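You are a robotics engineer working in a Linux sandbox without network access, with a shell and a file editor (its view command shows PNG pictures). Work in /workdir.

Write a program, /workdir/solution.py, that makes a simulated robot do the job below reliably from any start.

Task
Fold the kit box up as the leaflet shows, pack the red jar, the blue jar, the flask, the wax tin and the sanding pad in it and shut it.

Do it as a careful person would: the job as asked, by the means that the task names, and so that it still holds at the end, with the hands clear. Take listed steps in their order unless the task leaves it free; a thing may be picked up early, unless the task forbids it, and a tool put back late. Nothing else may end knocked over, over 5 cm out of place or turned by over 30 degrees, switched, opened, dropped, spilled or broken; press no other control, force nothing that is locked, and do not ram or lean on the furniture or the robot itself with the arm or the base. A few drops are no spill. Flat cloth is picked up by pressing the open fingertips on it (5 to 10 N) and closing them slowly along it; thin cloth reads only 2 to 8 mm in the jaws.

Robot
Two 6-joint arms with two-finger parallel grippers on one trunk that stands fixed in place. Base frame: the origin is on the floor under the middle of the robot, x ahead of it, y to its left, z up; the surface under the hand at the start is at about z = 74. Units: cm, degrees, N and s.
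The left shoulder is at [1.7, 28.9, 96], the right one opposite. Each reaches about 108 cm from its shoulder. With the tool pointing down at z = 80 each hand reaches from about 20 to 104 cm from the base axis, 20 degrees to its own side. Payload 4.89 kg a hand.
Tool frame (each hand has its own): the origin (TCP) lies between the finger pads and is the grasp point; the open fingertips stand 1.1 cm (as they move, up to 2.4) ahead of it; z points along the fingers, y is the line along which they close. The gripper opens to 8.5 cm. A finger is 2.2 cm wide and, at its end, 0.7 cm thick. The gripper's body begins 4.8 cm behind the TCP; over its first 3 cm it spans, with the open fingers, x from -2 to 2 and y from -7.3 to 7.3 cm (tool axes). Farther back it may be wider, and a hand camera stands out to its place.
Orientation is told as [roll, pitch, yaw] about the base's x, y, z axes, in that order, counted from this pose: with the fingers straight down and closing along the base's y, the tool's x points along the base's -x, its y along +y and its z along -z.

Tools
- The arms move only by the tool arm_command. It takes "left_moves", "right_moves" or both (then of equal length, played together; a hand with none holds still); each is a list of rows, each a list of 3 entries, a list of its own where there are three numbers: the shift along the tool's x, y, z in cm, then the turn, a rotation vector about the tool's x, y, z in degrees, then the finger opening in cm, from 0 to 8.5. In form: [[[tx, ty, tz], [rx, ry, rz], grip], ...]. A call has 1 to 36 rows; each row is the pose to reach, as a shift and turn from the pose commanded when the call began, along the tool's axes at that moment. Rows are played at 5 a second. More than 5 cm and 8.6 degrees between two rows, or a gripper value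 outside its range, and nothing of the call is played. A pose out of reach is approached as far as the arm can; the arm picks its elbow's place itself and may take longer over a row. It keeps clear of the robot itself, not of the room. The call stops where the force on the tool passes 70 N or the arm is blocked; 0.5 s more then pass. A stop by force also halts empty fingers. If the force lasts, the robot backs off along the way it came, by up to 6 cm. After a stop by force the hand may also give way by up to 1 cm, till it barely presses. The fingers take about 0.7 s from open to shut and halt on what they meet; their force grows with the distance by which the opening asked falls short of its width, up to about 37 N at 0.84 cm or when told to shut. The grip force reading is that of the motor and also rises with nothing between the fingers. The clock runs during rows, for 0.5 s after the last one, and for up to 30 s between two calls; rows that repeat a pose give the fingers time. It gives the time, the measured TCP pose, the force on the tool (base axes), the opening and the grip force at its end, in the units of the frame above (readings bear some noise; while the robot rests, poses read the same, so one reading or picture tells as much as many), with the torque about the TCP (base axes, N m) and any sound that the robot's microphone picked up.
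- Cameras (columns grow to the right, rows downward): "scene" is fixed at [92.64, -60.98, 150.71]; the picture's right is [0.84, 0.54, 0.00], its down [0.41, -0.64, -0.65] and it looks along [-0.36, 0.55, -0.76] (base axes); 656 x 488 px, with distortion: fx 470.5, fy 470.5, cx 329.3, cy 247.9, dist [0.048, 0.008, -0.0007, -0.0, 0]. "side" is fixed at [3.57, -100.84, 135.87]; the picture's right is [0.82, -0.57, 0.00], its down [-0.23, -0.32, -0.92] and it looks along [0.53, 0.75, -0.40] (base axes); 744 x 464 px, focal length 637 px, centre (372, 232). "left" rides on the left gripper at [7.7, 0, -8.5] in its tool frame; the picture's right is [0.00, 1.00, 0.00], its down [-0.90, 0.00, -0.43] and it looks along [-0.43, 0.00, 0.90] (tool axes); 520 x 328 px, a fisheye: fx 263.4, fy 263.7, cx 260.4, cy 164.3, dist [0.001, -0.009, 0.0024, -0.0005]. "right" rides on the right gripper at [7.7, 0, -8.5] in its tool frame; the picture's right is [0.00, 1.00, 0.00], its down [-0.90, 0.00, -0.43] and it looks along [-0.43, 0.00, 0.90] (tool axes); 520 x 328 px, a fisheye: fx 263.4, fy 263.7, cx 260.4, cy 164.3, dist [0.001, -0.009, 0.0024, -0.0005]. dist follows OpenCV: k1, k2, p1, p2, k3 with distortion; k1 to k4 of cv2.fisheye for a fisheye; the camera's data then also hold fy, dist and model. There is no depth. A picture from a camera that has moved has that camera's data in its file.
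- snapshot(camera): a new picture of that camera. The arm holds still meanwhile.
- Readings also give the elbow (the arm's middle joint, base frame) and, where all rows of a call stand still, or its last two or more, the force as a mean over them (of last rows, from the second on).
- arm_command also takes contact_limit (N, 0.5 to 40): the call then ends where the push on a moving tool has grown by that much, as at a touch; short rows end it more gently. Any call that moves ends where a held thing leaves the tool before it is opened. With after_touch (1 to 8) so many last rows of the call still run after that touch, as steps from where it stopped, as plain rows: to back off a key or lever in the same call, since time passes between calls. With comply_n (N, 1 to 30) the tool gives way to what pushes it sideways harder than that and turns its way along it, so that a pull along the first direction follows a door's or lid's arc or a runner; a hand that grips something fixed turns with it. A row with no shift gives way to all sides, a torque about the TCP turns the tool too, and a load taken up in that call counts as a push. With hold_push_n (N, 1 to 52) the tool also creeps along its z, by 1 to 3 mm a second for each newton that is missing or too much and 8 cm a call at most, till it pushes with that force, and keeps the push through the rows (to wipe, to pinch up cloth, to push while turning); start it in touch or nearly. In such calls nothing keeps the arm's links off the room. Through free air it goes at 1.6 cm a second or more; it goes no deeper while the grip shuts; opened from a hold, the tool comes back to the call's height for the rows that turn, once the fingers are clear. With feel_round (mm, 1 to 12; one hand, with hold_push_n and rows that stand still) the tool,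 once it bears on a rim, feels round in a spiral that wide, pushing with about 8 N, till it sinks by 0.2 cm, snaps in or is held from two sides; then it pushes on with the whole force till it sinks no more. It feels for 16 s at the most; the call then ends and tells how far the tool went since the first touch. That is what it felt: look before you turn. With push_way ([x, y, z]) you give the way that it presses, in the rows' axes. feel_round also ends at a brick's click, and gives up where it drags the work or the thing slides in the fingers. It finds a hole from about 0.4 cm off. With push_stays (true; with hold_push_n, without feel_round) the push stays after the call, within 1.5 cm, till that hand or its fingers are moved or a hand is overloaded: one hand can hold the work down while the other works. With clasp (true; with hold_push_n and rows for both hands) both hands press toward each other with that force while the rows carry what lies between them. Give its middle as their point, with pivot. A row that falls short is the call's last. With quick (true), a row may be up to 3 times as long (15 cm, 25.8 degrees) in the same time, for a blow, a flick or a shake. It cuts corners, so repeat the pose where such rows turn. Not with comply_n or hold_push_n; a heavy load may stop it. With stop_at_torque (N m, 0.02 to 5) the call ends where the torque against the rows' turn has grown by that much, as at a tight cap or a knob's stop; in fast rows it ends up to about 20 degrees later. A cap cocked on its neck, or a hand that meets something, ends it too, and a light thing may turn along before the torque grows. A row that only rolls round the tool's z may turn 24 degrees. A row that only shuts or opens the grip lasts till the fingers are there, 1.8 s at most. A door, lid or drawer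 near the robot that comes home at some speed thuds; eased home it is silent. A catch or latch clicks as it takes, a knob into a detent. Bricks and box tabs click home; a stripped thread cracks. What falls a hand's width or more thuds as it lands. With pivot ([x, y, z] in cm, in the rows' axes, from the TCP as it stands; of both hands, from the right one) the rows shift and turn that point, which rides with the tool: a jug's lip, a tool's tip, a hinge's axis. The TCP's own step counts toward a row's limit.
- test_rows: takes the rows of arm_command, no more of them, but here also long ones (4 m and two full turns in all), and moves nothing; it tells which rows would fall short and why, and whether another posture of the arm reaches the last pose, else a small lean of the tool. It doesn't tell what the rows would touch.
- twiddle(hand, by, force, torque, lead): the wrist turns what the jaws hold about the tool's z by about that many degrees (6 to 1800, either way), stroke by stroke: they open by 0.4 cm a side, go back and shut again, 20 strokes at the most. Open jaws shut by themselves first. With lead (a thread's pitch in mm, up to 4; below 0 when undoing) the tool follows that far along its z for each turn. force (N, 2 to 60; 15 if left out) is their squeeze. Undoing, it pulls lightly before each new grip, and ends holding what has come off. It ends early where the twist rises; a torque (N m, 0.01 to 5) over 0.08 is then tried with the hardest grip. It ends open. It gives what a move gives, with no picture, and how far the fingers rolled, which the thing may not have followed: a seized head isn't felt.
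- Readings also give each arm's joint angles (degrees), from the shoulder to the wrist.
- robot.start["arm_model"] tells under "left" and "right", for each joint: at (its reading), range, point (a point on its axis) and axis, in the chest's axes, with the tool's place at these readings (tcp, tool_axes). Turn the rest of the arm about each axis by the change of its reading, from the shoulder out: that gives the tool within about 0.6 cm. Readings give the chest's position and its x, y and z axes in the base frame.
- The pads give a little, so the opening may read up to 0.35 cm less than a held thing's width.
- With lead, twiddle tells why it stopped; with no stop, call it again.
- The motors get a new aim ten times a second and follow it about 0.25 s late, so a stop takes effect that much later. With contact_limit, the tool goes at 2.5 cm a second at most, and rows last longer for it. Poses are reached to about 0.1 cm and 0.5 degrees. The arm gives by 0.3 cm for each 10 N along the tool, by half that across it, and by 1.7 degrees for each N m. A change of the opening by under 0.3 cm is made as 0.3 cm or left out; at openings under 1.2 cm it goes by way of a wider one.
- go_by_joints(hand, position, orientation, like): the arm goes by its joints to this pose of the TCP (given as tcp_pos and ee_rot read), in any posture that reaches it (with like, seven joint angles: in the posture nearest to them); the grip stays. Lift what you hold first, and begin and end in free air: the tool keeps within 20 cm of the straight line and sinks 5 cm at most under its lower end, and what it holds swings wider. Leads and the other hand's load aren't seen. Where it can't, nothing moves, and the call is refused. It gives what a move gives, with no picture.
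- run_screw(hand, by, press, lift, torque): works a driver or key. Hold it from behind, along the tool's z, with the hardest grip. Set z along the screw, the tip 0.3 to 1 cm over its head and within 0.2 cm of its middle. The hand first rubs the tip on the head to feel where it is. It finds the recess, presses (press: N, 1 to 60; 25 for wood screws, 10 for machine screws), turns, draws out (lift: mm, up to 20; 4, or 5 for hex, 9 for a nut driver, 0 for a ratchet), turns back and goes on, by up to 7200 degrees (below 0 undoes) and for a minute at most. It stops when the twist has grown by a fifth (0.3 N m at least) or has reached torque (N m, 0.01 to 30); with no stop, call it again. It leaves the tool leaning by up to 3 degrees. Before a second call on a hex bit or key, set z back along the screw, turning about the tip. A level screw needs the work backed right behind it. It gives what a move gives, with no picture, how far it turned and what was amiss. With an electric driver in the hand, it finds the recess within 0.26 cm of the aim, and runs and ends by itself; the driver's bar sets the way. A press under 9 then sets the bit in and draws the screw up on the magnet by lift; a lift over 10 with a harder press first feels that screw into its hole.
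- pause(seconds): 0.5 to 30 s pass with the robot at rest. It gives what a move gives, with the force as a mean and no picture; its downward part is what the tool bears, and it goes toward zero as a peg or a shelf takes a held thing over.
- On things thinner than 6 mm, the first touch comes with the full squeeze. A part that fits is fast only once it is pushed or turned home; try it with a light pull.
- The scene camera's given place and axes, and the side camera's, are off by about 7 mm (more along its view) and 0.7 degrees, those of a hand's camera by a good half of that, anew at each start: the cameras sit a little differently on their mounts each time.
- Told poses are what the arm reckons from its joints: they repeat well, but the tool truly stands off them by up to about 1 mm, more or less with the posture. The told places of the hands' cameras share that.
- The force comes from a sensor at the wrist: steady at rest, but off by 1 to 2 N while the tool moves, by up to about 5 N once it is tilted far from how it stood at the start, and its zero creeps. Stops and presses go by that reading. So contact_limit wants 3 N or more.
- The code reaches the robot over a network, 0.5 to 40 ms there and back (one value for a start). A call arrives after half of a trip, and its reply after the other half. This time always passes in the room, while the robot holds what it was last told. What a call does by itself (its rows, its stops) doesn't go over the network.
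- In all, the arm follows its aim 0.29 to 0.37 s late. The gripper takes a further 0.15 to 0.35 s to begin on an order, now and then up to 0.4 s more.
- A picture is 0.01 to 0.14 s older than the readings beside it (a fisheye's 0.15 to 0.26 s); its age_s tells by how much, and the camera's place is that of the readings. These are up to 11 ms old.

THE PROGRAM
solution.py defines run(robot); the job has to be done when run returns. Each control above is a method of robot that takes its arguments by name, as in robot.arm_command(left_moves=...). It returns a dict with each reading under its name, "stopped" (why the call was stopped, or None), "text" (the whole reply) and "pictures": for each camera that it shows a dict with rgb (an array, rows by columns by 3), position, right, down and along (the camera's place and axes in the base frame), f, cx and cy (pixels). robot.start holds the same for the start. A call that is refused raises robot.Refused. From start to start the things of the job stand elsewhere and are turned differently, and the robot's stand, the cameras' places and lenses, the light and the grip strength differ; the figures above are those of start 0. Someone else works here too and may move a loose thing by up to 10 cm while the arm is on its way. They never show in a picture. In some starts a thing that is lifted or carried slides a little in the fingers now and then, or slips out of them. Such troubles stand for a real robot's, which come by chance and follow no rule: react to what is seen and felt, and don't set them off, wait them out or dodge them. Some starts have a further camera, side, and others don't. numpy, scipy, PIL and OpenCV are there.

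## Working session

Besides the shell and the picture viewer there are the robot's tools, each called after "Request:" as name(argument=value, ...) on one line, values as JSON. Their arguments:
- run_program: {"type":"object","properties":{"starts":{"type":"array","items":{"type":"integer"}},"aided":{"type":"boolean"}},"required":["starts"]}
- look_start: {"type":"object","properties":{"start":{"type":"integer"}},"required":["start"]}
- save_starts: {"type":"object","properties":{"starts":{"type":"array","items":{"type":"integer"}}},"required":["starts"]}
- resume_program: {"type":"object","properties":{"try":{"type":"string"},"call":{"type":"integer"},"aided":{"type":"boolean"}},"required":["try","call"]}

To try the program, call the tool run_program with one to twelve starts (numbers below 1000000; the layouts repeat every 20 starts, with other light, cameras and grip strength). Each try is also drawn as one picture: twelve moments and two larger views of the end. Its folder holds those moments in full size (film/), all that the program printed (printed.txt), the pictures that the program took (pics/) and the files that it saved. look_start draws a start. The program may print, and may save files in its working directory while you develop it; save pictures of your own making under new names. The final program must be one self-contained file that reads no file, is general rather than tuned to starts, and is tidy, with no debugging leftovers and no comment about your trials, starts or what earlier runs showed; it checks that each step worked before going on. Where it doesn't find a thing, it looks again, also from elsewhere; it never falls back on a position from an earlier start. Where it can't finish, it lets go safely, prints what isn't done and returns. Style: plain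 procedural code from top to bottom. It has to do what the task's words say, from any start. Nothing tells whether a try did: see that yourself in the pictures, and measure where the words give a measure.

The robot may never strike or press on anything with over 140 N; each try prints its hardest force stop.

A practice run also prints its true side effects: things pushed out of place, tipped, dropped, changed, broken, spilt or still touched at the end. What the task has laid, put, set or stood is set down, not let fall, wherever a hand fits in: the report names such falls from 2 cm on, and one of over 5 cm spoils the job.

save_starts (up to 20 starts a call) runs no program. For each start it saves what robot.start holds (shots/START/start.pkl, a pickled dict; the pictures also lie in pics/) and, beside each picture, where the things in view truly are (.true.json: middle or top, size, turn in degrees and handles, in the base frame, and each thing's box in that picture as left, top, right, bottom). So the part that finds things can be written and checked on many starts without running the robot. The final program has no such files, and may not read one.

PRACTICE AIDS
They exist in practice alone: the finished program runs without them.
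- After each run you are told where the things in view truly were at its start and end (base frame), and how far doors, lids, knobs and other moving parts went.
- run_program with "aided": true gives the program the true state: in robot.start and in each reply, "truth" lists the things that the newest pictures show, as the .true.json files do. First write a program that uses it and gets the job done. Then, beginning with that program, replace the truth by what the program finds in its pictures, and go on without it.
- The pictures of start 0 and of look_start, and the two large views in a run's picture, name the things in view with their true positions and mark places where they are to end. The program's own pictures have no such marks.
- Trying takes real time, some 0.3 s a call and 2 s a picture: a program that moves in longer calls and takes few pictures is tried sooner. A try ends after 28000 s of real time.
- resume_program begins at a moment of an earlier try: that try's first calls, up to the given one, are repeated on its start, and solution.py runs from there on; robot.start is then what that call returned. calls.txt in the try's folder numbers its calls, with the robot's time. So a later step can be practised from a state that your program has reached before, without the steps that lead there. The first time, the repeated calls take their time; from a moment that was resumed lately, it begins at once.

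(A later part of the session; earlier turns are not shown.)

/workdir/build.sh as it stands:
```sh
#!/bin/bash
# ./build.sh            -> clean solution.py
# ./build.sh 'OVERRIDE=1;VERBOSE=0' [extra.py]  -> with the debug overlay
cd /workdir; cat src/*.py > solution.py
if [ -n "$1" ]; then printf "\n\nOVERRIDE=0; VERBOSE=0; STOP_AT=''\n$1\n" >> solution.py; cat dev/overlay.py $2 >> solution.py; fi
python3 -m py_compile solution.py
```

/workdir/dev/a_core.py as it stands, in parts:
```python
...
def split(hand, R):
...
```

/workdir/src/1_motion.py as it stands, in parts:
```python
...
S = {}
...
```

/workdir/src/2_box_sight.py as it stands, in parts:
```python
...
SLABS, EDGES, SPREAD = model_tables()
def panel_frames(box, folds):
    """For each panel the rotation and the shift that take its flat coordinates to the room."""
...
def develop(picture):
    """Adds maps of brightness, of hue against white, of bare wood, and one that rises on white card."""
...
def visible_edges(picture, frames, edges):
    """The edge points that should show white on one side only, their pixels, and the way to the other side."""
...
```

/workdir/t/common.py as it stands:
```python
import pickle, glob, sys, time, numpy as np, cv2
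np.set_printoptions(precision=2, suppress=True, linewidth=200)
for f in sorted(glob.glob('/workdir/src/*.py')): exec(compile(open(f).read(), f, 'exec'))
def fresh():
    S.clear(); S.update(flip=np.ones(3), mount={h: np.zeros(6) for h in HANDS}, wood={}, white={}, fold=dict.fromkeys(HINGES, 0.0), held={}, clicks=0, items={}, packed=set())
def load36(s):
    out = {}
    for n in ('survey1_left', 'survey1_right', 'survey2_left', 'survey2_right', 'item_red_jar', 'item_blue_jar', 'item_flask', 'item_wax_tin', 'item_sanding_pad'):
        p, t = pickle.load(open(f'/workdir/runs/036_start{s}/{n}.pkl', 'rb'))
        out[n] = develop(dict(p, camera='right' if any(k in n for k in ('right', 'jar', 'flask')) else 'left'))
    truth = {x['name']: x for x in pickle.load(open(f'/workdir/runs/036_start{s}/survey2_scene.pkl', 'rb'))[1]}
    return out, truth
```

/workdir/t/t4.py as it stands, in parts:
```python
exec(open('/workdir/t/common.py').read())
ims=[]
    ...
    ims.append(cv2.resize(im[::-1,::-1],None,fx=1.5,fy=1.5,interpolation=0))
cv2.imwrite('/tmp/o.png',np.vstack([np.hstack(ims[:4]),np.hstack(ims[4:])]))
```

Request:
run_program(starts=[15,0,7,9], aided=true)

```text
start 15: the program ran to its end; ended at 753 s after 386 calls; force stops 0; side effects: none; picture: runs/037_start15/film.png
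truly, at the start (base frame, cm): kit box middle [56.6, 5.5, 74.1], turned 8.0 degrees; red jar middle [78.9, -11.1, 75.5], turned -65.0 degrees; kit box inside top [56.6, 5.7, 74.3], turned 8.0 degrees; blue jar middle [43.4, -20.9, 75.5], turned 48.0 degrees; flask middle [54.0, -33.6, 75.1], turned -57.0 degrees; wax tin middle [74.2, 36.6, 75.0], turned 115.0 degrees; sanding pad middle [54.6, 47.4, 75.1], turned -166.0 degrees; kit box inner wall middle [59.0, -11.4, 74.1], turned to -0.0 degrees (shut 90.0, open 0.0); kit box wall top middle [58.6, -8.4, 74.1], turned to -0.0 degrees (shut 90.0, open 0.0); kit box lid middle [53.6, 26.6, 74.1], turned to 0.0 degrees (shut 90.0, open 0.0); kit box left front ear middle [45.9, -6.9, 74.1], turned to -0.0 degrees (shut 90.0, open 0.0); kit box back wall middle [55.1, 16.3, 74.1], turned to -0.0 degrees (shut 90.0, open 0.0); kit box front wall middle [58.2, -5.3, 74.1], turned to -0.0 degrees (shut 90.0, open 0.0); kit box left lid wing middle [42.3, 25.3, 74.1], turned to 0.0 degrees (shut 90.0, open 0.0); kit box left back ear middle [42.8, 14.4, 74.1], turned to 0.0 degrees (shut 90.0, open 0.0); kit box lid flap middle [52.2, 36.5, 74.1], turned to 0.0 degrees (shut 90.0, open 0.0)
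truly, at the end (base frame, cm): kit box middle [57.3, 4.9, 74.1], turned 6.0 degrees; red jar middle [56.1, 1.2, 75.8], turned 22.0 degrees; kit box inside top [57.2, 5.1, 74.3], turned 6.0 degrees; blue jar middle [61.9, 9.2, 75.8], turned 90.0 degrees; flask middle [62.0, 3.3, 75.4], turned -37.0 degrees; wax tin middle [51.6, 4.1, 75.3], turned 114.0 degrees; sanding pad middle [55.6, 9.7, 75.4], turned -176.0 degrees; acorn finial middle [61.5, -71.2, 94.7], turned -90.0 degrees; scrap tray middle [61.5, -53.0, 75.6], turned -90.0 degrees; green spindle middle [61.5, -74.9, 85.7], turned -90.0 degrees; kit box back wall middle [56.3, 13.1, 76.9], turned to 89.7 degrees (shut 90.0, open 0.0); yellow crest board middle [61.5, -80.0, 93.3], turned -90.0 degrees; kit box left back ear middle [49.7, 12.0, 76.9], turned to 89.6 degrees (shut 90.0, open 0.0); kit box right back ear middle [63.1, 13.5, 76.9], turned to 89.6 degrees (shut 90.0, open 0.0); spindle rail middle [61.5, -80.0, 90.7], turned -90.0 degrees; green spindle middle [61.5, -78.3, 85.7], turned -90.0 degrees
truly, parts that move: kit box inner wall turns from 90 (shut) to 0 (open) degrees: -0 at the start, -0 to 109.1 on the way, 88.4 at the end; kit box wall top turns from 90 (shut) to 0 (open) degrees: -0 at the start, -0 to 98.1 on the way, 90.8 at the end; kit box lid turns from 90 (shut) to 0 (open) degrees: 0 at the start, -0.3 to 92.1 on the way, 92.1 at the end; kit box left front ear turns from 90 (shut) to 0 (open) degrees: -0 at the start, -58.1 to 154.5 on the way, 89.6 at the end; kit box back wall turns from 90 (shut) to 0 (open) degrees: -0 at the start, -0.1 to 90.5 on the way, 89.7 at the end; kit box front wall turns from 90 (shut) to 0 (open) degrees: -0 at the start, -0 to 90.4 on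 the way, 89.5 at the end; kit box left lid wing turns from 90 (shut) to 0 (open) degrees: 0 at the start, 0 to 165.5 on the way, 96.5 at the end; kit box left back ear turns from 90 (shut) to 0 (open) degrees: 0 at the start, -58.1 to 150.3 on the way, 89.6 at the end
0 fs=89 front=90 inner=88 nbe=86 nfe=90 ns=90 top=91
  t354 look18 err [-0.04  0.2  -0.09] 
  t367 look19 err [0.05 0.19 0.11] 
  t395 look20 err [0.05 0.17 0.54] nw:98/97
  t422 look21 err [-0.06  0.16  0.54] fw:97/96
  t440 look22 err [-0.06  0.17  0.5 ] flap:56/56
t440 carry_out fold the edges of the lid box [57.2  5.7  6. ] tilt 0 fbe=85 ffe=90 fs=89 fw=96 flap=56 front=90 inner=88 nbe=86 nfe=90 ns=90 nw=97 top=91
   t446 right short [-0.24 -0.12 -0.88]
  t447 look23 err [-0.02  0.19 -0.35] 
  t459 look24 err [-0.05  0.14  0.5 ] 
  t478 look25 err [-0.03  0.16  0.38] back:16/18
  t501 look26 err [0.26 0.07 0.22] lid:2/9 back:36/37
t501 carry_out raise the back wall box [57.2  5.7  6. ] tilt 0 back=37 fbe=86 ffe=90 fs=89 fw=96 flap=56 front=90 inner=88 lid=9 nbe=86 nfe=90 ns=90 nw=97 top=91
  t506 look27 err [-0.    0.18 -0.06] lid:10/-0 back:32/37
t521 take_hold red jar right True lean 0 gap 4.36
t536 set_down right True [56.02  1.74 85.94]
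  t541 look29 err [-0.08  0.23  0.48] 
t541 pack red jar [-1.59 -3.52 -6.  ] err [-0.11  0.14] z 1.8 tilt 0
t552 take_hold blue jar right True lean 0 gap 4.4
t566 set_down right True [61.77  9.8  42.  ]
  t570 look31 err [-0.06  0.26  0.55] 
t570 pack blue jar [ 5.1   4.01 -6.  ] err [-0.04  0.32] z 1.8 tilt 0
t582 take_hold flask right True lean 0 gap 3.64
t595 set_down right True [ 61.91   3.91 -38.  ]
  t599 look33 err [-0.06  0.26  0.54] 
t599 pack flask [  4.18  -1.7  321.5 ] err [-0.36  0.54] z 1.4 tilt 0 yaw 6
t615 take_hold wax tin left True lean 0 gap 5.32
t629 set_down left True [51.56  4.81 -1.  ]
  t633 look35 err [0.09 0.08 0.64] 
t633 pack wax tin [-5.83 -0.22 -6.64] err [0.02 0.09] z 1.3 tilt 0
t648 take_hold sanding pad left False lean None gap 6.04
t652 take_hold sanding pad left False lean None gap 8.53
t664 take_hold sanding pad left True lean 0 gap 4.2
t679 set_down left True [55.64 10.4   3.64]
  t683 look39 err [0.05 0.05 0.65] 
t683 pack sanding pad [-1.15  4.88 -3.15] err [-0.05  0.07] z 1.4 tilt 0 yaw -0
t683 carry_out pack the box box [57.2  5.7  6. ] tilt 0 back=37 fbe=86 ffe=90 fs=89 fw=96 flap=56 front=90 inner=88 nbe=86 nfe=90 ns=90 nw=97 top=91
  t688 look40 err [-0.2   0.22  0.27] 
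  t714 look41 err [-0.25 -0.04  0.34] lid:54/56 nw:91/96
  t745 look42 err [-0.07  0.13  0.47] lid:94/92 back:88/90
t745 carry_out shut the box box [57.3  4.9  6. ] tilt 0 back=90 fbe=90 ffe=90 fs=89 fw=96 flap=88 front=90 inner=88 lid=92 nbe=90 nfe=90 ns=90 nw=96 top=91
The box is folded, packed and shut.

start 0: the program ran to its end; ended at 740 s after 381 calls; force stops 0; side effects: none; picture: runs/037_start0/film.png
truly, at the start (base frame, cm): kit box middle [74.8, -7.3, 74.1], turned 0.0 degrees; red jar middle [58.6, -27.5, 75.5], turned 41.0 degrees; kit box inside top [74.8, -7.2, 74.3], turned 0.0 degrees; blue jar middle [61.5, -35.6, 75.5], turned -115.0 degrees; flask middle [74.2, -38.3, 75.1], turned 174.0 degrees; wax tin middle [57.0, 29.4, 75.0], turned -39.0 degrees; sanding pad middle [81.4, 30.4, 75.1], turned 173.0 degrees; kit box left lid wing middle [63.5, 14.4, 74.1], turned to 0.0 degrees (shut 90.0, open 0.0); kit box left back ear middle [62.4, 3.4, 74.1], turned to 0.0 degrees (shut 90.0, open 0.0); kit box lid middle [74.8, 14.0, 74.1], turned to 0.0 degrees (shut 90.0, open 0.0); kit box left side middle [62.3, -7.3, 74.1], turned to 0.0 degrees (shut 90.0, open 0.0); kit box inner wall middle [74.7, -24.4, 74.1], turned to -0.0 degrees (shut 90.0, open 0.0); kit box back wall middle [74.8, 3.6, 74.1], turned to -0.0 degrees (shut 90.0, open 0.0); kit box wall top middle [74.7, -21.4, 74.1], turned to -0.0 degrees (shut 90.0, open 0.0); kit box lid flap middle [74.9, 23.9, 74.1], turned to 0.0 degrees (shut 90.0, open 0.0); kit box left front ear middle [62.3, -18.1, 74.1], turned to -0.0 degrees (shut 90.0, open 0.0)
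truly, at the end (base frame, cm): kit box middle [69.2, -4.6, 74.1], turned -3.0 degrees; red jar middle [67.4, -8.5, 75.8], turned 121.0 degrees; kit box inside top [69.2, -4.4, 74.3], turned -3.0 degrees; blue jar middle [74.5, -1.0, 75.8], turned -102.0 degrees; flask middle [73.7, -7.0, 75.4], turned 133.0 degrees; wax tin middle [63.5, -4.4, 75.3], turned -53.0 degrees; sanding pad middle [68.5, 0.2, 75.4], turned 173.0 degrees; yellow dish middle [57.5, 57.0, 74.7], turned -90.0 degrees; pink pot middle [57.0, 72.0, 76.3], turned -90.0 degrees; kit box left front ear middle [62.0, -12.0, 76.9], turned to 89.6 degrees (shut 90.0, open 0.0); kit box wall top middle [68.7, -12.4, 79.6], turned to 94.6 degrees (shut 90.0, open 0.0); folded blue t-shirt middle [78.7, 61.7, 77.1], turned -89.0 degrees; kit box front wall middle [68.7, -12.7, 76.9], turned to 89.5 degrees (shut 90.0, open 0.0); folded blue t-shirt middle [77.9, 60.9, 75.0], turned -91.0 degrees; kit box inner wall middle [68.7, -12.0, 76.9], turned to 84.7 degrees (shut 90.0, open 0.0); kit box lid flap middle [68.8, -11.6, 76.7], turned to 85.2 degrees (shut 90.0, open 0.0)
truly, parts that move: kit box left lid wing turns from 90 (shut) to 0 (open) degrees: 0 at the start, 0 to 166.4 on the way, 97 at the end; kit box left back ear turns from 90 (shut) to 0 (open) degrees: 0 at the start, -57.6 to 151.7 on the way, 89.5 at the end; kit box lid turns from 90 (shut) to 0 (open) degrees: 0 at the start, -0.3 to 94.6 on the way, 94.6 at the end; kit box left side turns from 90 (shut) to 0 (open) degrees: 0 at the start, 0 to 154.6 on the way, 89.9 at the end; kit box inner wall turns from 90 (shut) to 0 (open) degrees: -0 at the start, -0 to 108.8 on the way, 84.7 at the end; kit box back wall turns from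 90 (shut) to 0 (open) degrees: -0 at the start, -0.1 to 90.5 on the way, 87.9 at the end; kit box wall top turns from 90 (shut) to 0 (open) degrees: -0 at the start, -0 to 98.2 on the way, 94.6 at the end; kit box lid flap turns from 90 (shut) to 0 (open) degrees: 0 at the start, 0 to 109.4 on the way, 85.2 at the end
3] nw:98/97
  t414 look22 err [ 0.05  0.13 -0.3 ] fw:97/96
  t432 look23 err [-0.03  0.07 -0.45] flap:56/56
t432 carry_out fold the edges of the lid box [69.3 -3.4 -3. ] tilt 0 fbe=87 ffe=90 fs=90 fw=96 flap=56 front=90 inner=85 nbe=88 nfe=90 ns=90 nw=97 top=95
   t438 right short [-0.21 -0.1  -0.97]
  t439 look24 err [ 0.04  0.03 -0.27] 
  t450 look25 err [ 0.01  0.03 -0.52] 
  t468 look26 err [-0.07 -0.   -0.55] back:17/18
  t491 look27 err [ 0.01 -0.08 -0.72] back:35/37 flap:48/56
t491 carry_out raise the back wall box [69.4 -3.3 -3. ] tilt 0 back=37 fbe=88 ffe=90 fs=90 fw=96 flap=56 front=90 inner=85 lid=9 nbe=88 nfe=90 ns=90 nw=97 top=95
  t496 look28 err [0.04 0.08 0.24] lid:8/-0
t511 take_hold red jar right True lean 0 gap 4.4
t523 set_down right True [67.48 -7.21 76.24]
  t528 look30 err [0.07 0.11 0.56] 
t528 pack red jar [-1.57 -4.11  3.44] err [0.05 0.  ] z 1.8 tilt 0
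t540 take_hold blue jar right True lean 0 gap 4.35
   t543 STOP stopped in row 9 (right hand): the held thing left the tool; the commanded pose is now the measured 
The blue jar slipped out of the fingers.
t544 set_down right False [74.56  0.01 32.56]
  t548 look32 err [0.08 0.13 0.6 ] 
t559 take_hold blue jar right True lean 0 gap 4.35
t571 set_down right True [74.56  0.02 32.6 ]
  t575 look34 err [0.08 0.11 0.53] 
t575 pack blue jar [5.01 3.87 3.47] err [0.01 0.17] z 1.8 tilt 0
t587 take_hold flask right True lean 0 gap 3.6
t600 set_down right True [ 73.73  -5.84 -47.47]
  t604 look36 err [0.06 0.14 0.54] 
t604 pack flask [  4.43  -2.16 132.96] err [-0.15  0.21] z 1.4 tilt 0 yaw -4
t619 take_hold wax tin left True lean 0 gap 5.31
t632 set_down left True [ 63.65  -3.22 -14.46]
  t636 look38 err [ 0.02 -0.03  0.34] 
t636 pack wax tin [-5.61 -0.2   3.66] err [ 0.11 -0.08] z 1.3 tilt 0
t649 take_hold sanding pad left True lean 0 gap 4.19
t668 set_down left True [68.52  1.4  -6.66]
  t672 look40 err [ 0.01 -0.08  0.4 ] 
t672 pack sanding pad [-1.04  4.72 -1.9 ] err [-0.03 -0.  ] z 1.4 tilt 0 yaw 2
t672 carry_out pack the box box [69.3 -3.4 -4. ] tilt 0 back=37 fbe=88 ffe=90 fs=90 fw=96 flap=56 front=90 inner=85 nbe=88 nfe=90 ns=90 nw=97 top=95
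  t676 look41 err [-0.04  0.09  0.24] 
  t703 look42 err [-0.12  0.06 -0.5 ] lid:52/55
  t733 look43 err [ 0.09  0.09 -0.31] lid:95/95 back:87/88 fs:96/90
t733 carry_out shut the box box [69.2 -4.6 -3. ] tilt 0 back=88 fbe=90 ffe=90 fs=90 fw=96 flap=85 front=90 inner=85 lid=95 nbe=90 nfe=90 ns=90 nw=97 top=95
The box is folded, packed and shut.

start 7: the program ran to its end; ended at 818 s after 419 calls; force stops 0; side effects: none; picture: runs/037_start7/film.png
truly, at the start (base frame, cm): kit box middle [70.9, 10.2, 74.1], turned 171.0 degrees; red jar middle [56.7, -26.3, 75.5], turned -143.0 degrees; kit box inside top [70.9, 10.1, 74.3], turned 171.0 degrees; blue jar middle [68.8, -29.6, 75.5], turned 160.0 degrees; flask middle [85.2, -30.9, 75.1], turned -137.0 degrees; wax tin middle [54.4, 21.3, 75.0], turned -173.0 degrees; sanding pad middle [66.8, 42.7, 75.1], turned 109.0 degrees; kit box right front ear middle [60.4, 22.8, 74.1], turned to -0.0 degrees (shut 90.0, open 0.0); kit box lid flap middle [65.8, -20.6, 74.1], turned to 0.0 degrees (shut 90.0, open 0.0); kit box inner wall middle [73.6, 27.1, 74.1], turned to -0.0 degrees (shut 90.0, open 0.0); kit box wall top middle [73.1, 24.1, 74.1], turned to -0.0 degrees (shut 90.0, open 0.0); kit box front wall middle [72.7, 21.0, 74.1], turned to -0.0 degrees (shut 90.0, open 0.0); kit box right side middle [58.6, 12.2, 74.1], turned to 0.0 degrees (shut 90.0, open 0.0); kit box left lid wing middle [78.6, -13.0, 74.1], turned to 0.0 degrees (shut 90.0, open 0.0); kit box lid middle [67.4, -10.8, 74.1], turned to 0.0 degrees (shut 90.0, open 0.0); scrap tray middle [76.5, -53.0, 75.6], turned -90.0 degrees
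truly, at the end (base frame, cm): kit box middle [71.1, 5.9, 74.1], turned 172.0 degrees; red jar middle [70.1, 10.0, 75.8], turned 129.0 degrees; kit box inside top [71.1, 5.7, 74.3], turned 172.0 degrees; blue jar middle [75.4, 1.6, 75.8], turned 113.0 degrees; flask middle [75.9, 7.5, 75.4], turned -144.0 degrees; wax tin middle [65.5, 7.0, 75.3], turned -170.0 degrees; sanding pad middle [69.5, 1.3, 75.4], turned 175.0 degrees; scrap tray middle [76.5, -53.0, 75.6], turned -90.0 degrees; kit box right front ear middle [65.5, 14.6, 76.9], turned to 89.6 degrees (shut 90.0, open 0.0); kit box wall top middle [72.2, 13.7, 79.6], turned to 94.7 degrees (shut 90.0, open 0.0); yellow dish middle [57.5, 72.0, 74.7], turned -90.0 degrees; kit box front wall middle [72.2, 14.0, 76.9], turned to 89.5 degrees (shut 90.0, open 0.0); kit box inner wall middle [72.1, 13.3, 76.9], turned to 84.5 degrees (shut 90.0, open 0.0)
truly, parts that move: kit box right front ear turns from 90 (shut) to 0 (open) degrees: -0 at the start, -52.5 to 153 on the way, 89.6 at the end; kit box lid flap turns from 90 (shut) to 0 (open) degrees: 0 at the start, 0 to 108 on the way, 85.9 at the end; kit box inner wall turns from 90 (shut) to 0 (open) degrees: -0 at the start, -0 to 107.6 on the way, 84.5 at the end; kit box wall top turns from 90 (shut) to 0 (open) degrees: -0 at the start, -0 to 98.2 on the way, 94.7 at the end; kit box front wall turns from 90 (shut) to 0 (open) degrees: -0 at the start, -0 to 90.5 on the way, 89.5 at the end; kit box right side turns from 90 (shut) to 0 (open) degrees: 0 at the start, 0 to 153.1 on the way, 90.1 at the end; kit box left lid wing turns from 90 (shut) to 0 (open) degrees: 0 at the start, 0 to 164.2 on the way, 94.9 at the end; kit box lid turns from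 90 (shut) to 0 (open) degrees: 0 at the start, -0.3 to 93.9 on the way, 93.9 at the end
look21 err [0.09 0.02 0.38] 
  t411 look22 err [ 0.09 -0.01  0.52] 
  t438 look23 err [ 0.06  0.03 -0.04] nw:96/93
  t465 look24 err [-0.12  0.11 -0.14] fw:45/10
  t491 look25 err [-0.07  0.04  0.  ] fw:115/95
  t512 look26 err [ 0.04 -0.01 -0.31] flap:57/57
t512 carry_out fold the edges of the lid box [71.  -4.6  8. ] tilt 0 fbe=87 ffe=90 fs=90 fw=95 flap=57 front=90 inner=84 nbe=87 nfe=90 ns=90 nw=93 top=95
   t517 right short [-0.22 -0.03 -1.01]
  t518 look27 err [ 0.09 -0.06  0.09] 
  t530 look28 err [-0.02 -0.11 -0.06] 
  t549 look29 err [ 0.21 -0.05 -0.14] back:15/18
  t571 look30 err [ 0.14 -0.04 -0.07] lid:1/9 back:36/37
t571 carry_out raise the back wall box [71.  -4.6  8. ] tilt 0 back=37 fbe=87 ffe=90 fs=90 fw=95 flap=57 front=90 inner=84 lid=9 nbe=87 nfe=90 ns=90 nw=93 top=95
  t576 look31 err [ 0.07  0.04 -0.34] lid:11/-0 back:32/37
t590 take_hold red jar left True lean 0 gap 4.39
t605 set_down left True [69.91 -8.74 87.66]
  t610 look33 err [ 0.25 -0.14 -0.05] 
t610 pack red jar [-1.48 -4.05 -8.  ] err [ 0.09 -0.12] z 1.8 tilt 0
t624 take_hold blue jar left True lean 0 gap 4.39
t639 set_down left True [75.33 -0.34 44.  ]
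  t643 look35 err [ 0.24 -0.15 -0.11] 
t643 pack blue jar [ 4.98  3.57 -8.  ] err [ 0.04 -0.07] z 1.8 tilt 0
t655 take_hold flask left True lean 0 gap 3.6
t669 set_down left True [ 75.67  -6.23 -36.  ]
  t673 look37 err [ 0.26 -0.17 -0.11] 
t673 pack flask [  4.63  -2.29 139.5 ] err [ 0.1  -0.02] z 1.4 tilt 0 yaw 4
t689 take_hold wax tin right True lean 0 gap 5.27
t700 set_down right True [65.3  -5.69 -3.  ]
  t704 look39 err [ 0.19  0.07 -0.16] 
t704 pack wax tin [-5.91 -0.35 -7.84] err [-0.01  0.01] z 1.3 tilt 0
t718 take_hold sanding pad right False lean None gap 6.05
t722 take_hold sanding pad right False lean None gap 8.48
t733 take_hold sanding pad right True lean 0 gap 4.19
t746 set_down right True [69.35  0.05  4.84]
  t749 look43 err [ 0.18  0.03 -0.05] 
t749 pack sanding pad [-1.11  4.81 -2.95] err [0.01 0.04] z 1.4 tilt 0 yaw 0
t749 carry_out pack the box box [70.9 -4.6  8. ] tilt 0 back=37 fbe=87 ffe=90 fs=90 fw=95 flap=57 front=90 inner=84 nbe=87 nfe=90 ns=90 nw=93 top=95
  t754 look44 err [-0.01  0.05 -0.38] 
  t781 look45 err [-0.01  0.15 -0.45] lid:53/53
  t811 look46 err [ 0.13 -0.05 -0.26] lid:95/94 back:87/88 fs:97/90
t811 carry_out shut the box box [71.1 -5.9  8. ] tilt 0 back=88 fbe=90 ffe=90 fs=90 fw=95 flap=86 front=90 inner=84 lid=94 nbe=90 nfe=90 ns=90 nw=93 top=95
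The box is folded, packed and shut.

start 9: the program ran to its end; ended at 1360 s after 838 calls; force stops 0; side effects: none; picture: runs/037_start9/film.png
truly, at the start (base frame, cm): kit box middle [68.3, -9.6, 74.1], turned -9.0 degrees; red jar middle [79.5, -46.0, 75.5], turned 32.0 degrees; kit box inside top [68.3, -9.4, 74.3], turned -9.0 degrees; blue jar middle [99.4, -22.0, 75.5], turned 107.0 degrees; flask middle [83.9, -30.4, 75.1], turned 32.0 degrees; wax tin middle [64.2, 33.4, 75.0], turned -56.0 degrees; sanding pad middle [85.9, 29.1, 75.1], turned -84.0 degrees; kit box inner wall middle [65.7, -26.4, 74.1], turned to -0.0 degrees (shut 90.0, open 0.0); kit box wall top middle [66.1, -23.4, 74.1], turned to -0.0 degrees (shut 90.0, open 0.0); kit box left lid wing middle [60.4, 13.6, 74.1], turned to 0.0 degrees (shut 90.0, open 0.0); kit box left front ear middle [54.4, -18.3, 74.1], turned to -0.0 degrees (shut 90.0, open 0.0); kit box front wall middle [66.6, -20.4, 74.1], turned to -0.0 degrees (shut 90.0, open 0.0); kit box left back ear middle [57.7, 3.0, 74.1], turned to 0.0 degrees (shut 90.0, open 0.0); kit box lid middle [71.6, 11.5, 74.1], turned to 0.0 degrees (shut 90.0, open 0.0); kit box lid flap middle [73.1, 21.3, 74.1], turned to 0.0 degrees (shut 90.0, open 0.0); kit box right front ear middle [78.9, -22.1, 74.1], turned to -0.0 degrees (shut 90.0, open 0.0)
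truly, at the end (base frame, cm): kit box middle [71.8, 4.3, 74.1], turned -9.0 degrees; red jar middle [69.5, 0.5, 75.8], turned 103.0 degrees; kit box inside top [71.9, 4.4, 74.3], turned -9.0 degrees; blue jar middle [77.3, 7.0, 75.8], turned 120.0 degrees; flask middle [75.9, 1.3, 75.4], turned -53.0 degrees; wax tin middle [66.1, 4.9, 75.3], turned -136.0 degrees; sanding pad middle [71.9, 84.1, 75.1], turned 0.0 degrees; kit box lid flap middle [75.9, 28.6, 88.9], turned to 57.4 degrees (shut 90.0, open 0.0); kit box left lid wing middle [65.8, 23.2, 83.9], turned to 94.2 degrees (shut 90.0, open 0.0); kit box lid middle [74.9, 22.7, 82.0], turned to -0.1 degrees (shut 90.0, open 0.0); kit box right lid wing middle [83.6, 20.3, 83.9], turned to 94.5 degrees (shut 90.0, open 0.0); kit box left back ear middle [66.5, 13.2, 76.9], turned to 88.3 degrees (shut 90.0, open 0.0); kit box wall top middle [70.5, -3.5, 79.6], turned to 93.6 degrees (shut 90.0, open 0.0); kit box left side middle [62.3, 5.8, 76.9], turned to 90.4 degrees (shut 90.0, open 0.0); kit box back wall middle [73.5, 14.5, 75.8], turned to 36.8 degrees (shut 90.0, open 0.0); kit box left front ear middle [63.9, -2.4, 76.9], turned to 89.6 degrees (shut 90.0, open 0.0)
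truly, parts that move: kit box inner wall turns from 90 (shut) to 0 (open) degrees: -0 at the start, -0 to 109.4 on the way, 85.7 at the end; kit box wall top turns from 90 (shut) to 0 (open) degrees: -0 at the start, -0 to 98.4 on the way, 93.6 at the end; kit box left lid wing turns from 90 (shut) to 0 (open) degrees: 0 at the start, 0 to 162.7 on the way, 94.2 at the end; kit box left front ear turns from 90 (shut) to 0 (open) degrees: -0 at the start, -57.4 to 150.8 on the way, 89.6 at the end; kit box front wall turns from 90 (shut) to 0 (open) degrees: -0 at the start, -0 to 90.5 on the way, 89.5 at the end; kit box left back ear turns from 90 (shut) to 0 (open) degrees: 0 at the start, -57.3 to 153.2 on the way, 88.3 at the end; kit box lid turns from 90 (shut) to 0 (open) degrees: 0 at the start, -0.3 to 9.7 on the way, -0.1 at the end; kit box lid flap turns from 90 (shut) to 0 (open) degrees: 0 at the start, 0 to 108.3 on the way, 57.4 at the end
se lean None gap 8.51
t1073 take_hold sanding pad left False lean None gap 8.51
t1111 take_hold TROUBLE cannot find the sanding pad ['[ 2.88 20.45 38.05] F[-0.1  0.2  0.4]', '[ 10.73 -26.94  38.02] F[-0.2 -1.2 -0.2]'] box [71.8  4.3 -9. ] tilt 0 back=37 fbe=89 ffe=90 fs=90 fw=94 flap=57 front=90 inner=86 nbe=88 nfe=90 ns=90 nw=94 top=94
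Taking the sanding pad: cannot find the sanding pad.
t1134 take_hold sanding pad left False lean None gap 8.51
t1172 take_hold TROUBLE cannot find the sanding pad ['[ 2.96 20.5  38.01] F[-0.4  0.1 -0.2]', '[ 10.72 -26.97  38.02] F[-0.9 -1.  -0.2]'] box [71.8  4.3 -9. ] tilt 0 back=37 fbe=89 ffe=90 fs=90 fw=94 flap=57 front=90 inner=86 nbe=88 nfe=90 ns=90 nw=94 top=94
Taking the sanding pad: cannot find the sanding pad.
t1194 take_hold sanding pad left False lean None gap 8.51
t1194 pack TROUBLE cannot pick up the sanding pad ['[-12.36  14.89  37.96] F[0.3 0.3 0.7]', '[ -5.52 -26.57  38.01] F[ 0.6 -1.6 -0.3]'] box [71.8  4.3 -9. ] tilt 0 back=37 fbe=89 ffe=90 fs=90 fw=94 flap=57 front=90 inner=86 nbe=88 nfe=90 ns=90 nw=94 top=94
Trying to pack the box: cannot pick up the sanding pad.
  t1198 look118 err [ 0.08 -0.04 -0.14] back:38/37
  t1202 look119 err [-0.02 -0.01 -0.38] lid:7/-0 flap:46/57 back:35/37
t1241 take_hold TROUBLE cannot find the sanding pad ['[ 2.98 20.46 37.99] F[-0.1  0.1  0.5]', '[ 10.75 -26.92  38.04] F[-0.2 -0.5 -0.7]'] box [71.8  4.3 -9. ] tilt 0 back=37 fbe=89 ffe=90 fs=90 fw=94 flap=57 front=90 inner=86 nbe=88 nfe=90 ns=90 nw=94 top=94
Taking the sanding pad: cannot find the sanding pad.
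t1263 take_hold sanding pad left False lean None gap 8.51
t1287 take_hold sanding pad left False lean None gap 8.51
t1311 take_hold sanding pad left False lean None gap 8.51
t1336 take_hold sanding pad left False lean None gap 8.51
t1360 take_hold sanding pad left False lean None gap 8.51
t1360 pack TROUBLE cannot pick up the sanding pad ['[-12.33  14.88  38.02] F[0.3 0.4 0.6]', '[ -5.51 -26.55  38.03] F[-0.8 -1.3 -0.5]'] box [71.8  4.3 -9. ] tilt 0 back=37 fbe=89 ffe=90 fs=90 fw=94 flap=57 front=90 inner=86 nbe=88 nfe=90 ns=90 nw=94 top=94
Trying to pack the box: cannot pick up the sanding pad.
t1360 carry_out TROUBLE could not pack the box ['[-12.33  14.88  38.02] F[0.3 0.4 0.6]', '[ -5.51 -26.55  38.03] F[-0.8 -1.3 -0.5]'] box [71.8  4.3 -9. ] tilt 0 back=37 fbe=89 ffe=90 fs=90 fw=94 flap=57 front=90 inner=86 nbe=88 nfe=90 ns=90 nw=94 top=94
Giving up: could not pack the box. Still to do: pack the box, shut the box.
```

```bash
cd /workdir; cut -c1-170 runs/037_start9/printed.txt | head -75
```

```text
t24 survey [68.33 -9.6  -8.72] box [68.3 -9.6 -9. ] tilt 0 
t39 take_hold wax tin left True lean 0 gap 5.31
t50 set_down left True [62. 45.  0.]
t65 take_hold sanding pad left True lean 0 gap 4.19
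t78 set_down left True [72. 84.  0.]
t104 drag_blank goal [71.  6. -9.] got [71.4   4.17 -8.42] box [71.3  4.2 -9. ] tilt 0 
  t108 look7 err [ 0.09 -0.04  0.57] ns:-6/0
  t120 look8 err [ 0.03 -0.03  0.64] 
  t149 look9 err [ 0.08 -0.02  0.46] nbe:-25/0 nfe:-27/0 ns:9/14
  t175 look10 err [0.11 0.01 0.3 ] ns:90/89
  t203 look11 err [-0.03 -0.08  0.2 ] ffe:-26/0 fbe:-17/0 fs:24/16
  t230 look12 err [ 0.07 -0.1   0.31] fs:87/86
  t252 look13 err [ 0.08 -0.08  0.67] nbe:88/88
  t274 look14 err [ 0.08 -0.11  0.01] fbe:90/89
t274 carry_out raise the sides box [71.5  4.2 -8. ] tilt 0 fbe=89 ffe=-14 fs=78 nbe=88 nfe=-29 ns=82
  t279 look15 err [ 0.08 -0.03 -0.12] 
  t291 look16 err [ 0.02  0.02 -0.23] 
  t310 look17 err [ 0.02 -0.01  0.55] nfe:88/87
  t331 look18 err [0.07 0.03 0.4 ] ffe:87/86
  t370 look19 err [0.05 0.03 0.28] top:8/16
  t391 look20 err [0.07 0.13 0.19] front:42/43
   t425 heard: click, click
  t432 look21 err [-0.15  0.14 -0.19] inner:8/86 top:0/94 front:88/90
t432 carry_out build the front wall box [71.8  4.1 -9. ] tilt 0 fbe=89 ffe=90 fs=90 front=90 inner=86 nbe=88 nfe=90 ns=90 top=94
  t437 look22 err [ 0.07 -0.03  0.22] 
  t451 look23 err [ 0.16 -0.02  0.33] 
  t478 look24 err [ 0.11  0.01 -0.18] nw:97/94
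  t505 look25 err [ 0.04 -0.02  0.08] fw:40/18
  t529 look26 err [0.08 0.01 0.09] fw:116/95
  t548 look27 err [ 0.07 -0.05  0.1 ] flap:56/57
t548 carry_out fold the edges of the lid box [71.8  4.3 -9. ] tilt 0 fbe=89 ffe=90 fs=90 fw=95 flap=57 front=90 inner=86 nbe=88 nfe=90 ns=90 nw=94 top=94
   t553 right short [-0.27 -0.21 -1.38]
  t554 look28 err [ 0.02 -0.03  0.27] 
  t567 look29 err [ 0.1  -0.04  0.18] 
  t587 look30 err [ 0.14 -0.04 -0.08] back:15/18
  t611 look31 err [ 0.04 -0.04 -0.25] flap:51/57 back:35/37
t611 carry_out raise the back wall box [71.9  4.3 -9. ] tilt 0 back=37 fbe=89 ffe=90 fs=90 fw=95 flap=57 front=90 inner=86 lid=9 nbe=88 nfe=90 ns=90 nw=94 top=94
  t616 look32 err [ 0.    0.02 -0.43] lid:10/-0
t631 take_hold red jar right True lean 0 gap 4.42
t644 set_down right True [69.57  0.64 70.57]
  t650 look34 err [ 0.23  0.02 -0.08] 
t650 pack red jar [-1.58 -4.13  9.  ] err [ 0.1  -0.03] z 1.8 tilt 0
t663 take_hold blue jar right True lean -24 gap 4.42
t673 set_down right True [ 89. -39.   0.]
  t678 look36 err [ 0.21  0.   -0.11] 
t692 take_hold blue jar right True lean 0 gap 4.42
t706 set_down right True [77.28  7.08 27.  ]
  t710 look38 err [ 0.22 -0.02 -0.13] 
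t710 pack blue jar [5.04 3.66 9.  ] err [0.06 0.13] z 1.8 tilt 0
t723 take_hold flask right True lean 0 gap 3.58
t738 set_down right True [ 75.89   1.35 -53.  ]
  t742 look40 err [ 0.21 -0.   -0.12] 
t742 pack flask [  4.28  -1.95 320.  ] err [-0.18  0.41] z 1.4 tilt 0 yaw 4
t758 take_hold wax tin left True lean 0 gap 5.28
t772 set_down left True [ 66.12   4.9  -20.  ]
  t775 look42 err [ 0.17 -0.09 -0.1 ] 
t804 pack TROUBLE cannot find the flask ['[ 2.78 20.42 37.98] F[-0.2 -0.2  0.7]', '[ 10.43 -26.88  37.95] F[-0.7  0.1 -0.4]'] box [71.8  4.3 -9. ] tilt 0 back=37 fbe=89 f
Trying to pack the box: cannot find the flask.
  t809 look48 err [ 0.09 -0.04 -0.13] back:38/37
  t813 look49 err [-0.01 -0.02 -0.39] lid:7/-0 flap:47/57 back:34/37
t853 take_hold TROUBLE cannot find the sanding pad ['[ 2.9  20.39 38.09] F[ 0.1 -0.1  0.6]', '[ 10.74 -26.83  38.04] F[-0.5 -0.9 -1.1]'] box [71.8  4.3 -9. ] tilt 0 back=
Taking the sanding pad: cannot find the sanding pad.
t889 take_hold TROUBLE cannot find the sanding pad ['[ 2.98 20.42 37.9 ] F[0.1 0.2 0.4]', '[ 10.79 -26.9   38.04] F[-0.8 -1.6  0. ]'] box [71.8  4.3 -9. ] tilt 0 back=37 
Taking the sanding pad: cannot find the sanding pad.
t913 take_hold sanding pad left False lean None gap 8.51
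t937 take_hold sanding pad left False lean None gap 8.51
t977 take_hold TROUBLE cannot find the sanding pad ['[ 2.96 20.5  37.92] F[0.  0.2 0.8]', '[ 10.81 -26.94  38.03] F[-0.1 -0.7 -0.1]'] box [71.8  4.3 -9. ] tilt 0 back=37 
Taking the sanding pad: cannot find the sanding pad.
t1013 take_hold TROUBLE cannot find the sanding pad ['[ 2.93 20.4  37.87] F[-0.2 -0.3  0.7]', '[ 10.77 -27.04  38.03] F[-0.3 -0.7 -0.9]'] box [71.8  4.3 -9. ] tilt 0 back
Taking the sanding pad: cannot find the sanding pad.
t1013 pack TROUBLE cannot pick up the sanding pad ['[ 2.93 20.4  37.87] F[-0.2 -0.3  0.7]', '[ 10.77 -27.04  38.03] F[-0.3 -0.7 -0.9]'] box [71.8  4.3 -9. ] tilt 0 back=3
Trying to pack the box: cannot pick up the sanding pad.
  t1018 look86 err [ 0.1  -0.04 -0.17] back:37/37
  t1024 look87 err [-0.01 -0.01 -0.38] lid:7/-0 flap:47/57 back:35/37
t1049 take_hold sanding pad left False lean None gap 8.51
```

View /workdir/runs/037_start9/film.png

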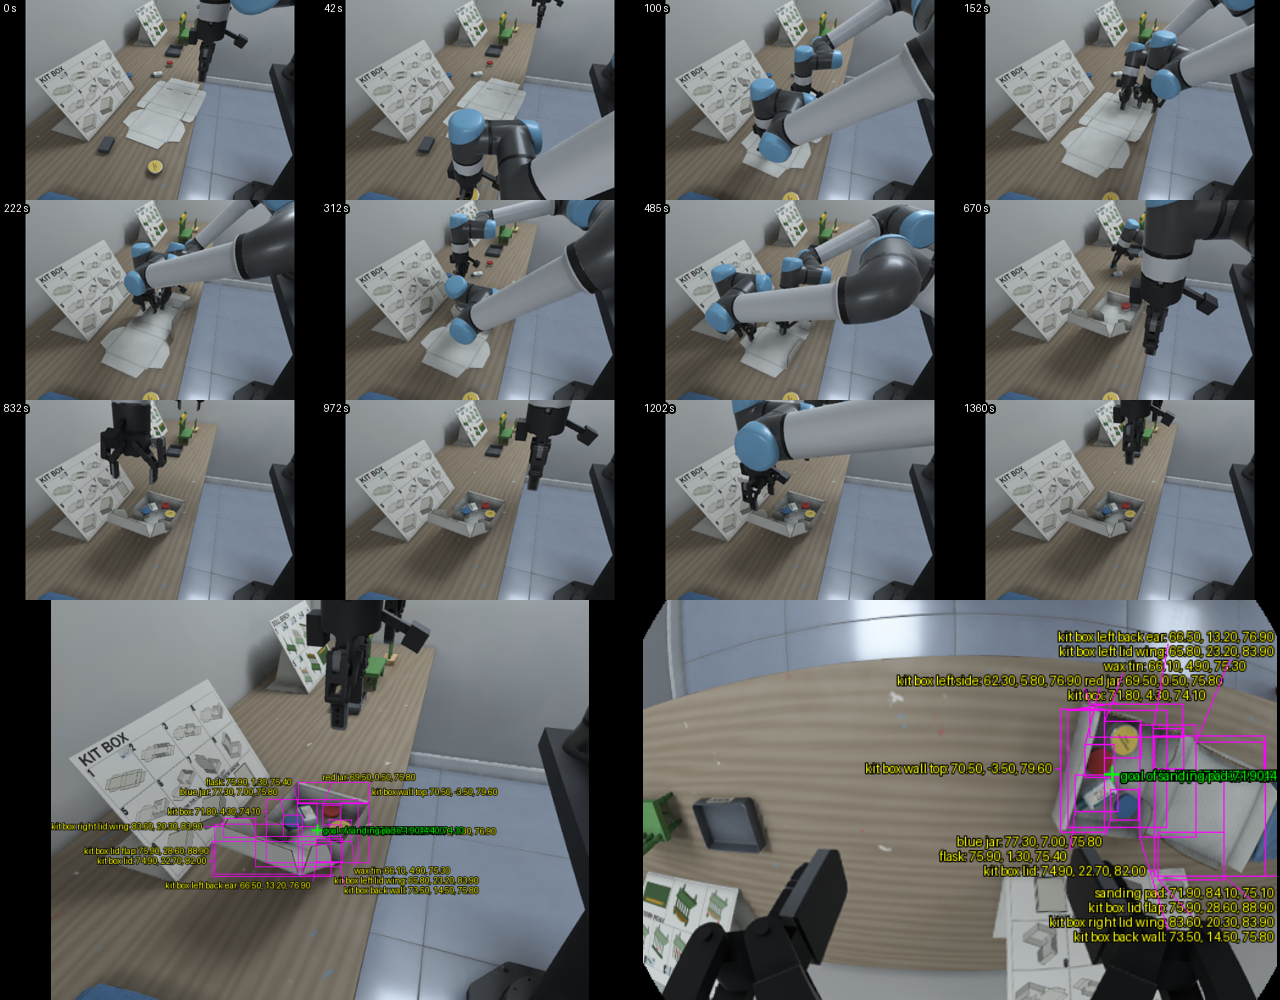

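```bash
cd /workdir; cat >> t/common.py <<'E'
def loadlook(run, n):
    d = pickle.load(open(f'/workdir/runs/{run}/look{n:03d}.pkl', 'rb'))
    S.clear(); S.update(d['S'])
    d['P'] = [develop(dict(p)) for p in d['pictures']]
    return d
def draw(p, folds=None, box=None, scale=2, crop=True):
    frames = panel_frames(S['box'] if box is None else box, folds or S['fold'])
    im = cv2.resize(p['rgb'][..., ::-1], None, fx=scale, fy=scale, interpolation=cv2.INTER_CUBIC)
    _, px, nm = visible_edges(p, frames, EDGES)
    for q in px: cv2.circle(im, tuple(np.int32((q + 0.5) * scale)), 1, (0, 0, 255), -1)
    return im
E
cat > t/v1.py <<'E'
exec(open('/workdir/t/common.py').read())
ims=[]
for a in sys.argv[2:]:
    run,n=a.split(':')
    d=loadlook(run,int(n)); f={**S['fold'],**d['folds']}
    im=draw(d['P'][0],f) if sys.argv[1]=='1' else cv2.resize(d['P'][0]['rgb'][...,::-1],None,fx=2,fy=2,interpolation=cv2.INTER_CUBIC)
    im=im[:560,170:870].copy(); cv2.putText(im,a,(5,20),0,0.6,(0,255,255),2); ims.append(im)
while len(ims)%2: ims.append(ims[0]*0)
cv2.imwrite('/tmp/o.png',np.vstack([np.hstack(ims[i:i+2]) for i in range(0,len(ims),2)]))
E
python3 t/v1.py 0 037_start9:25 037_start9:26 037_start9:21 037_start9:11
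```

```text
(no output)
```

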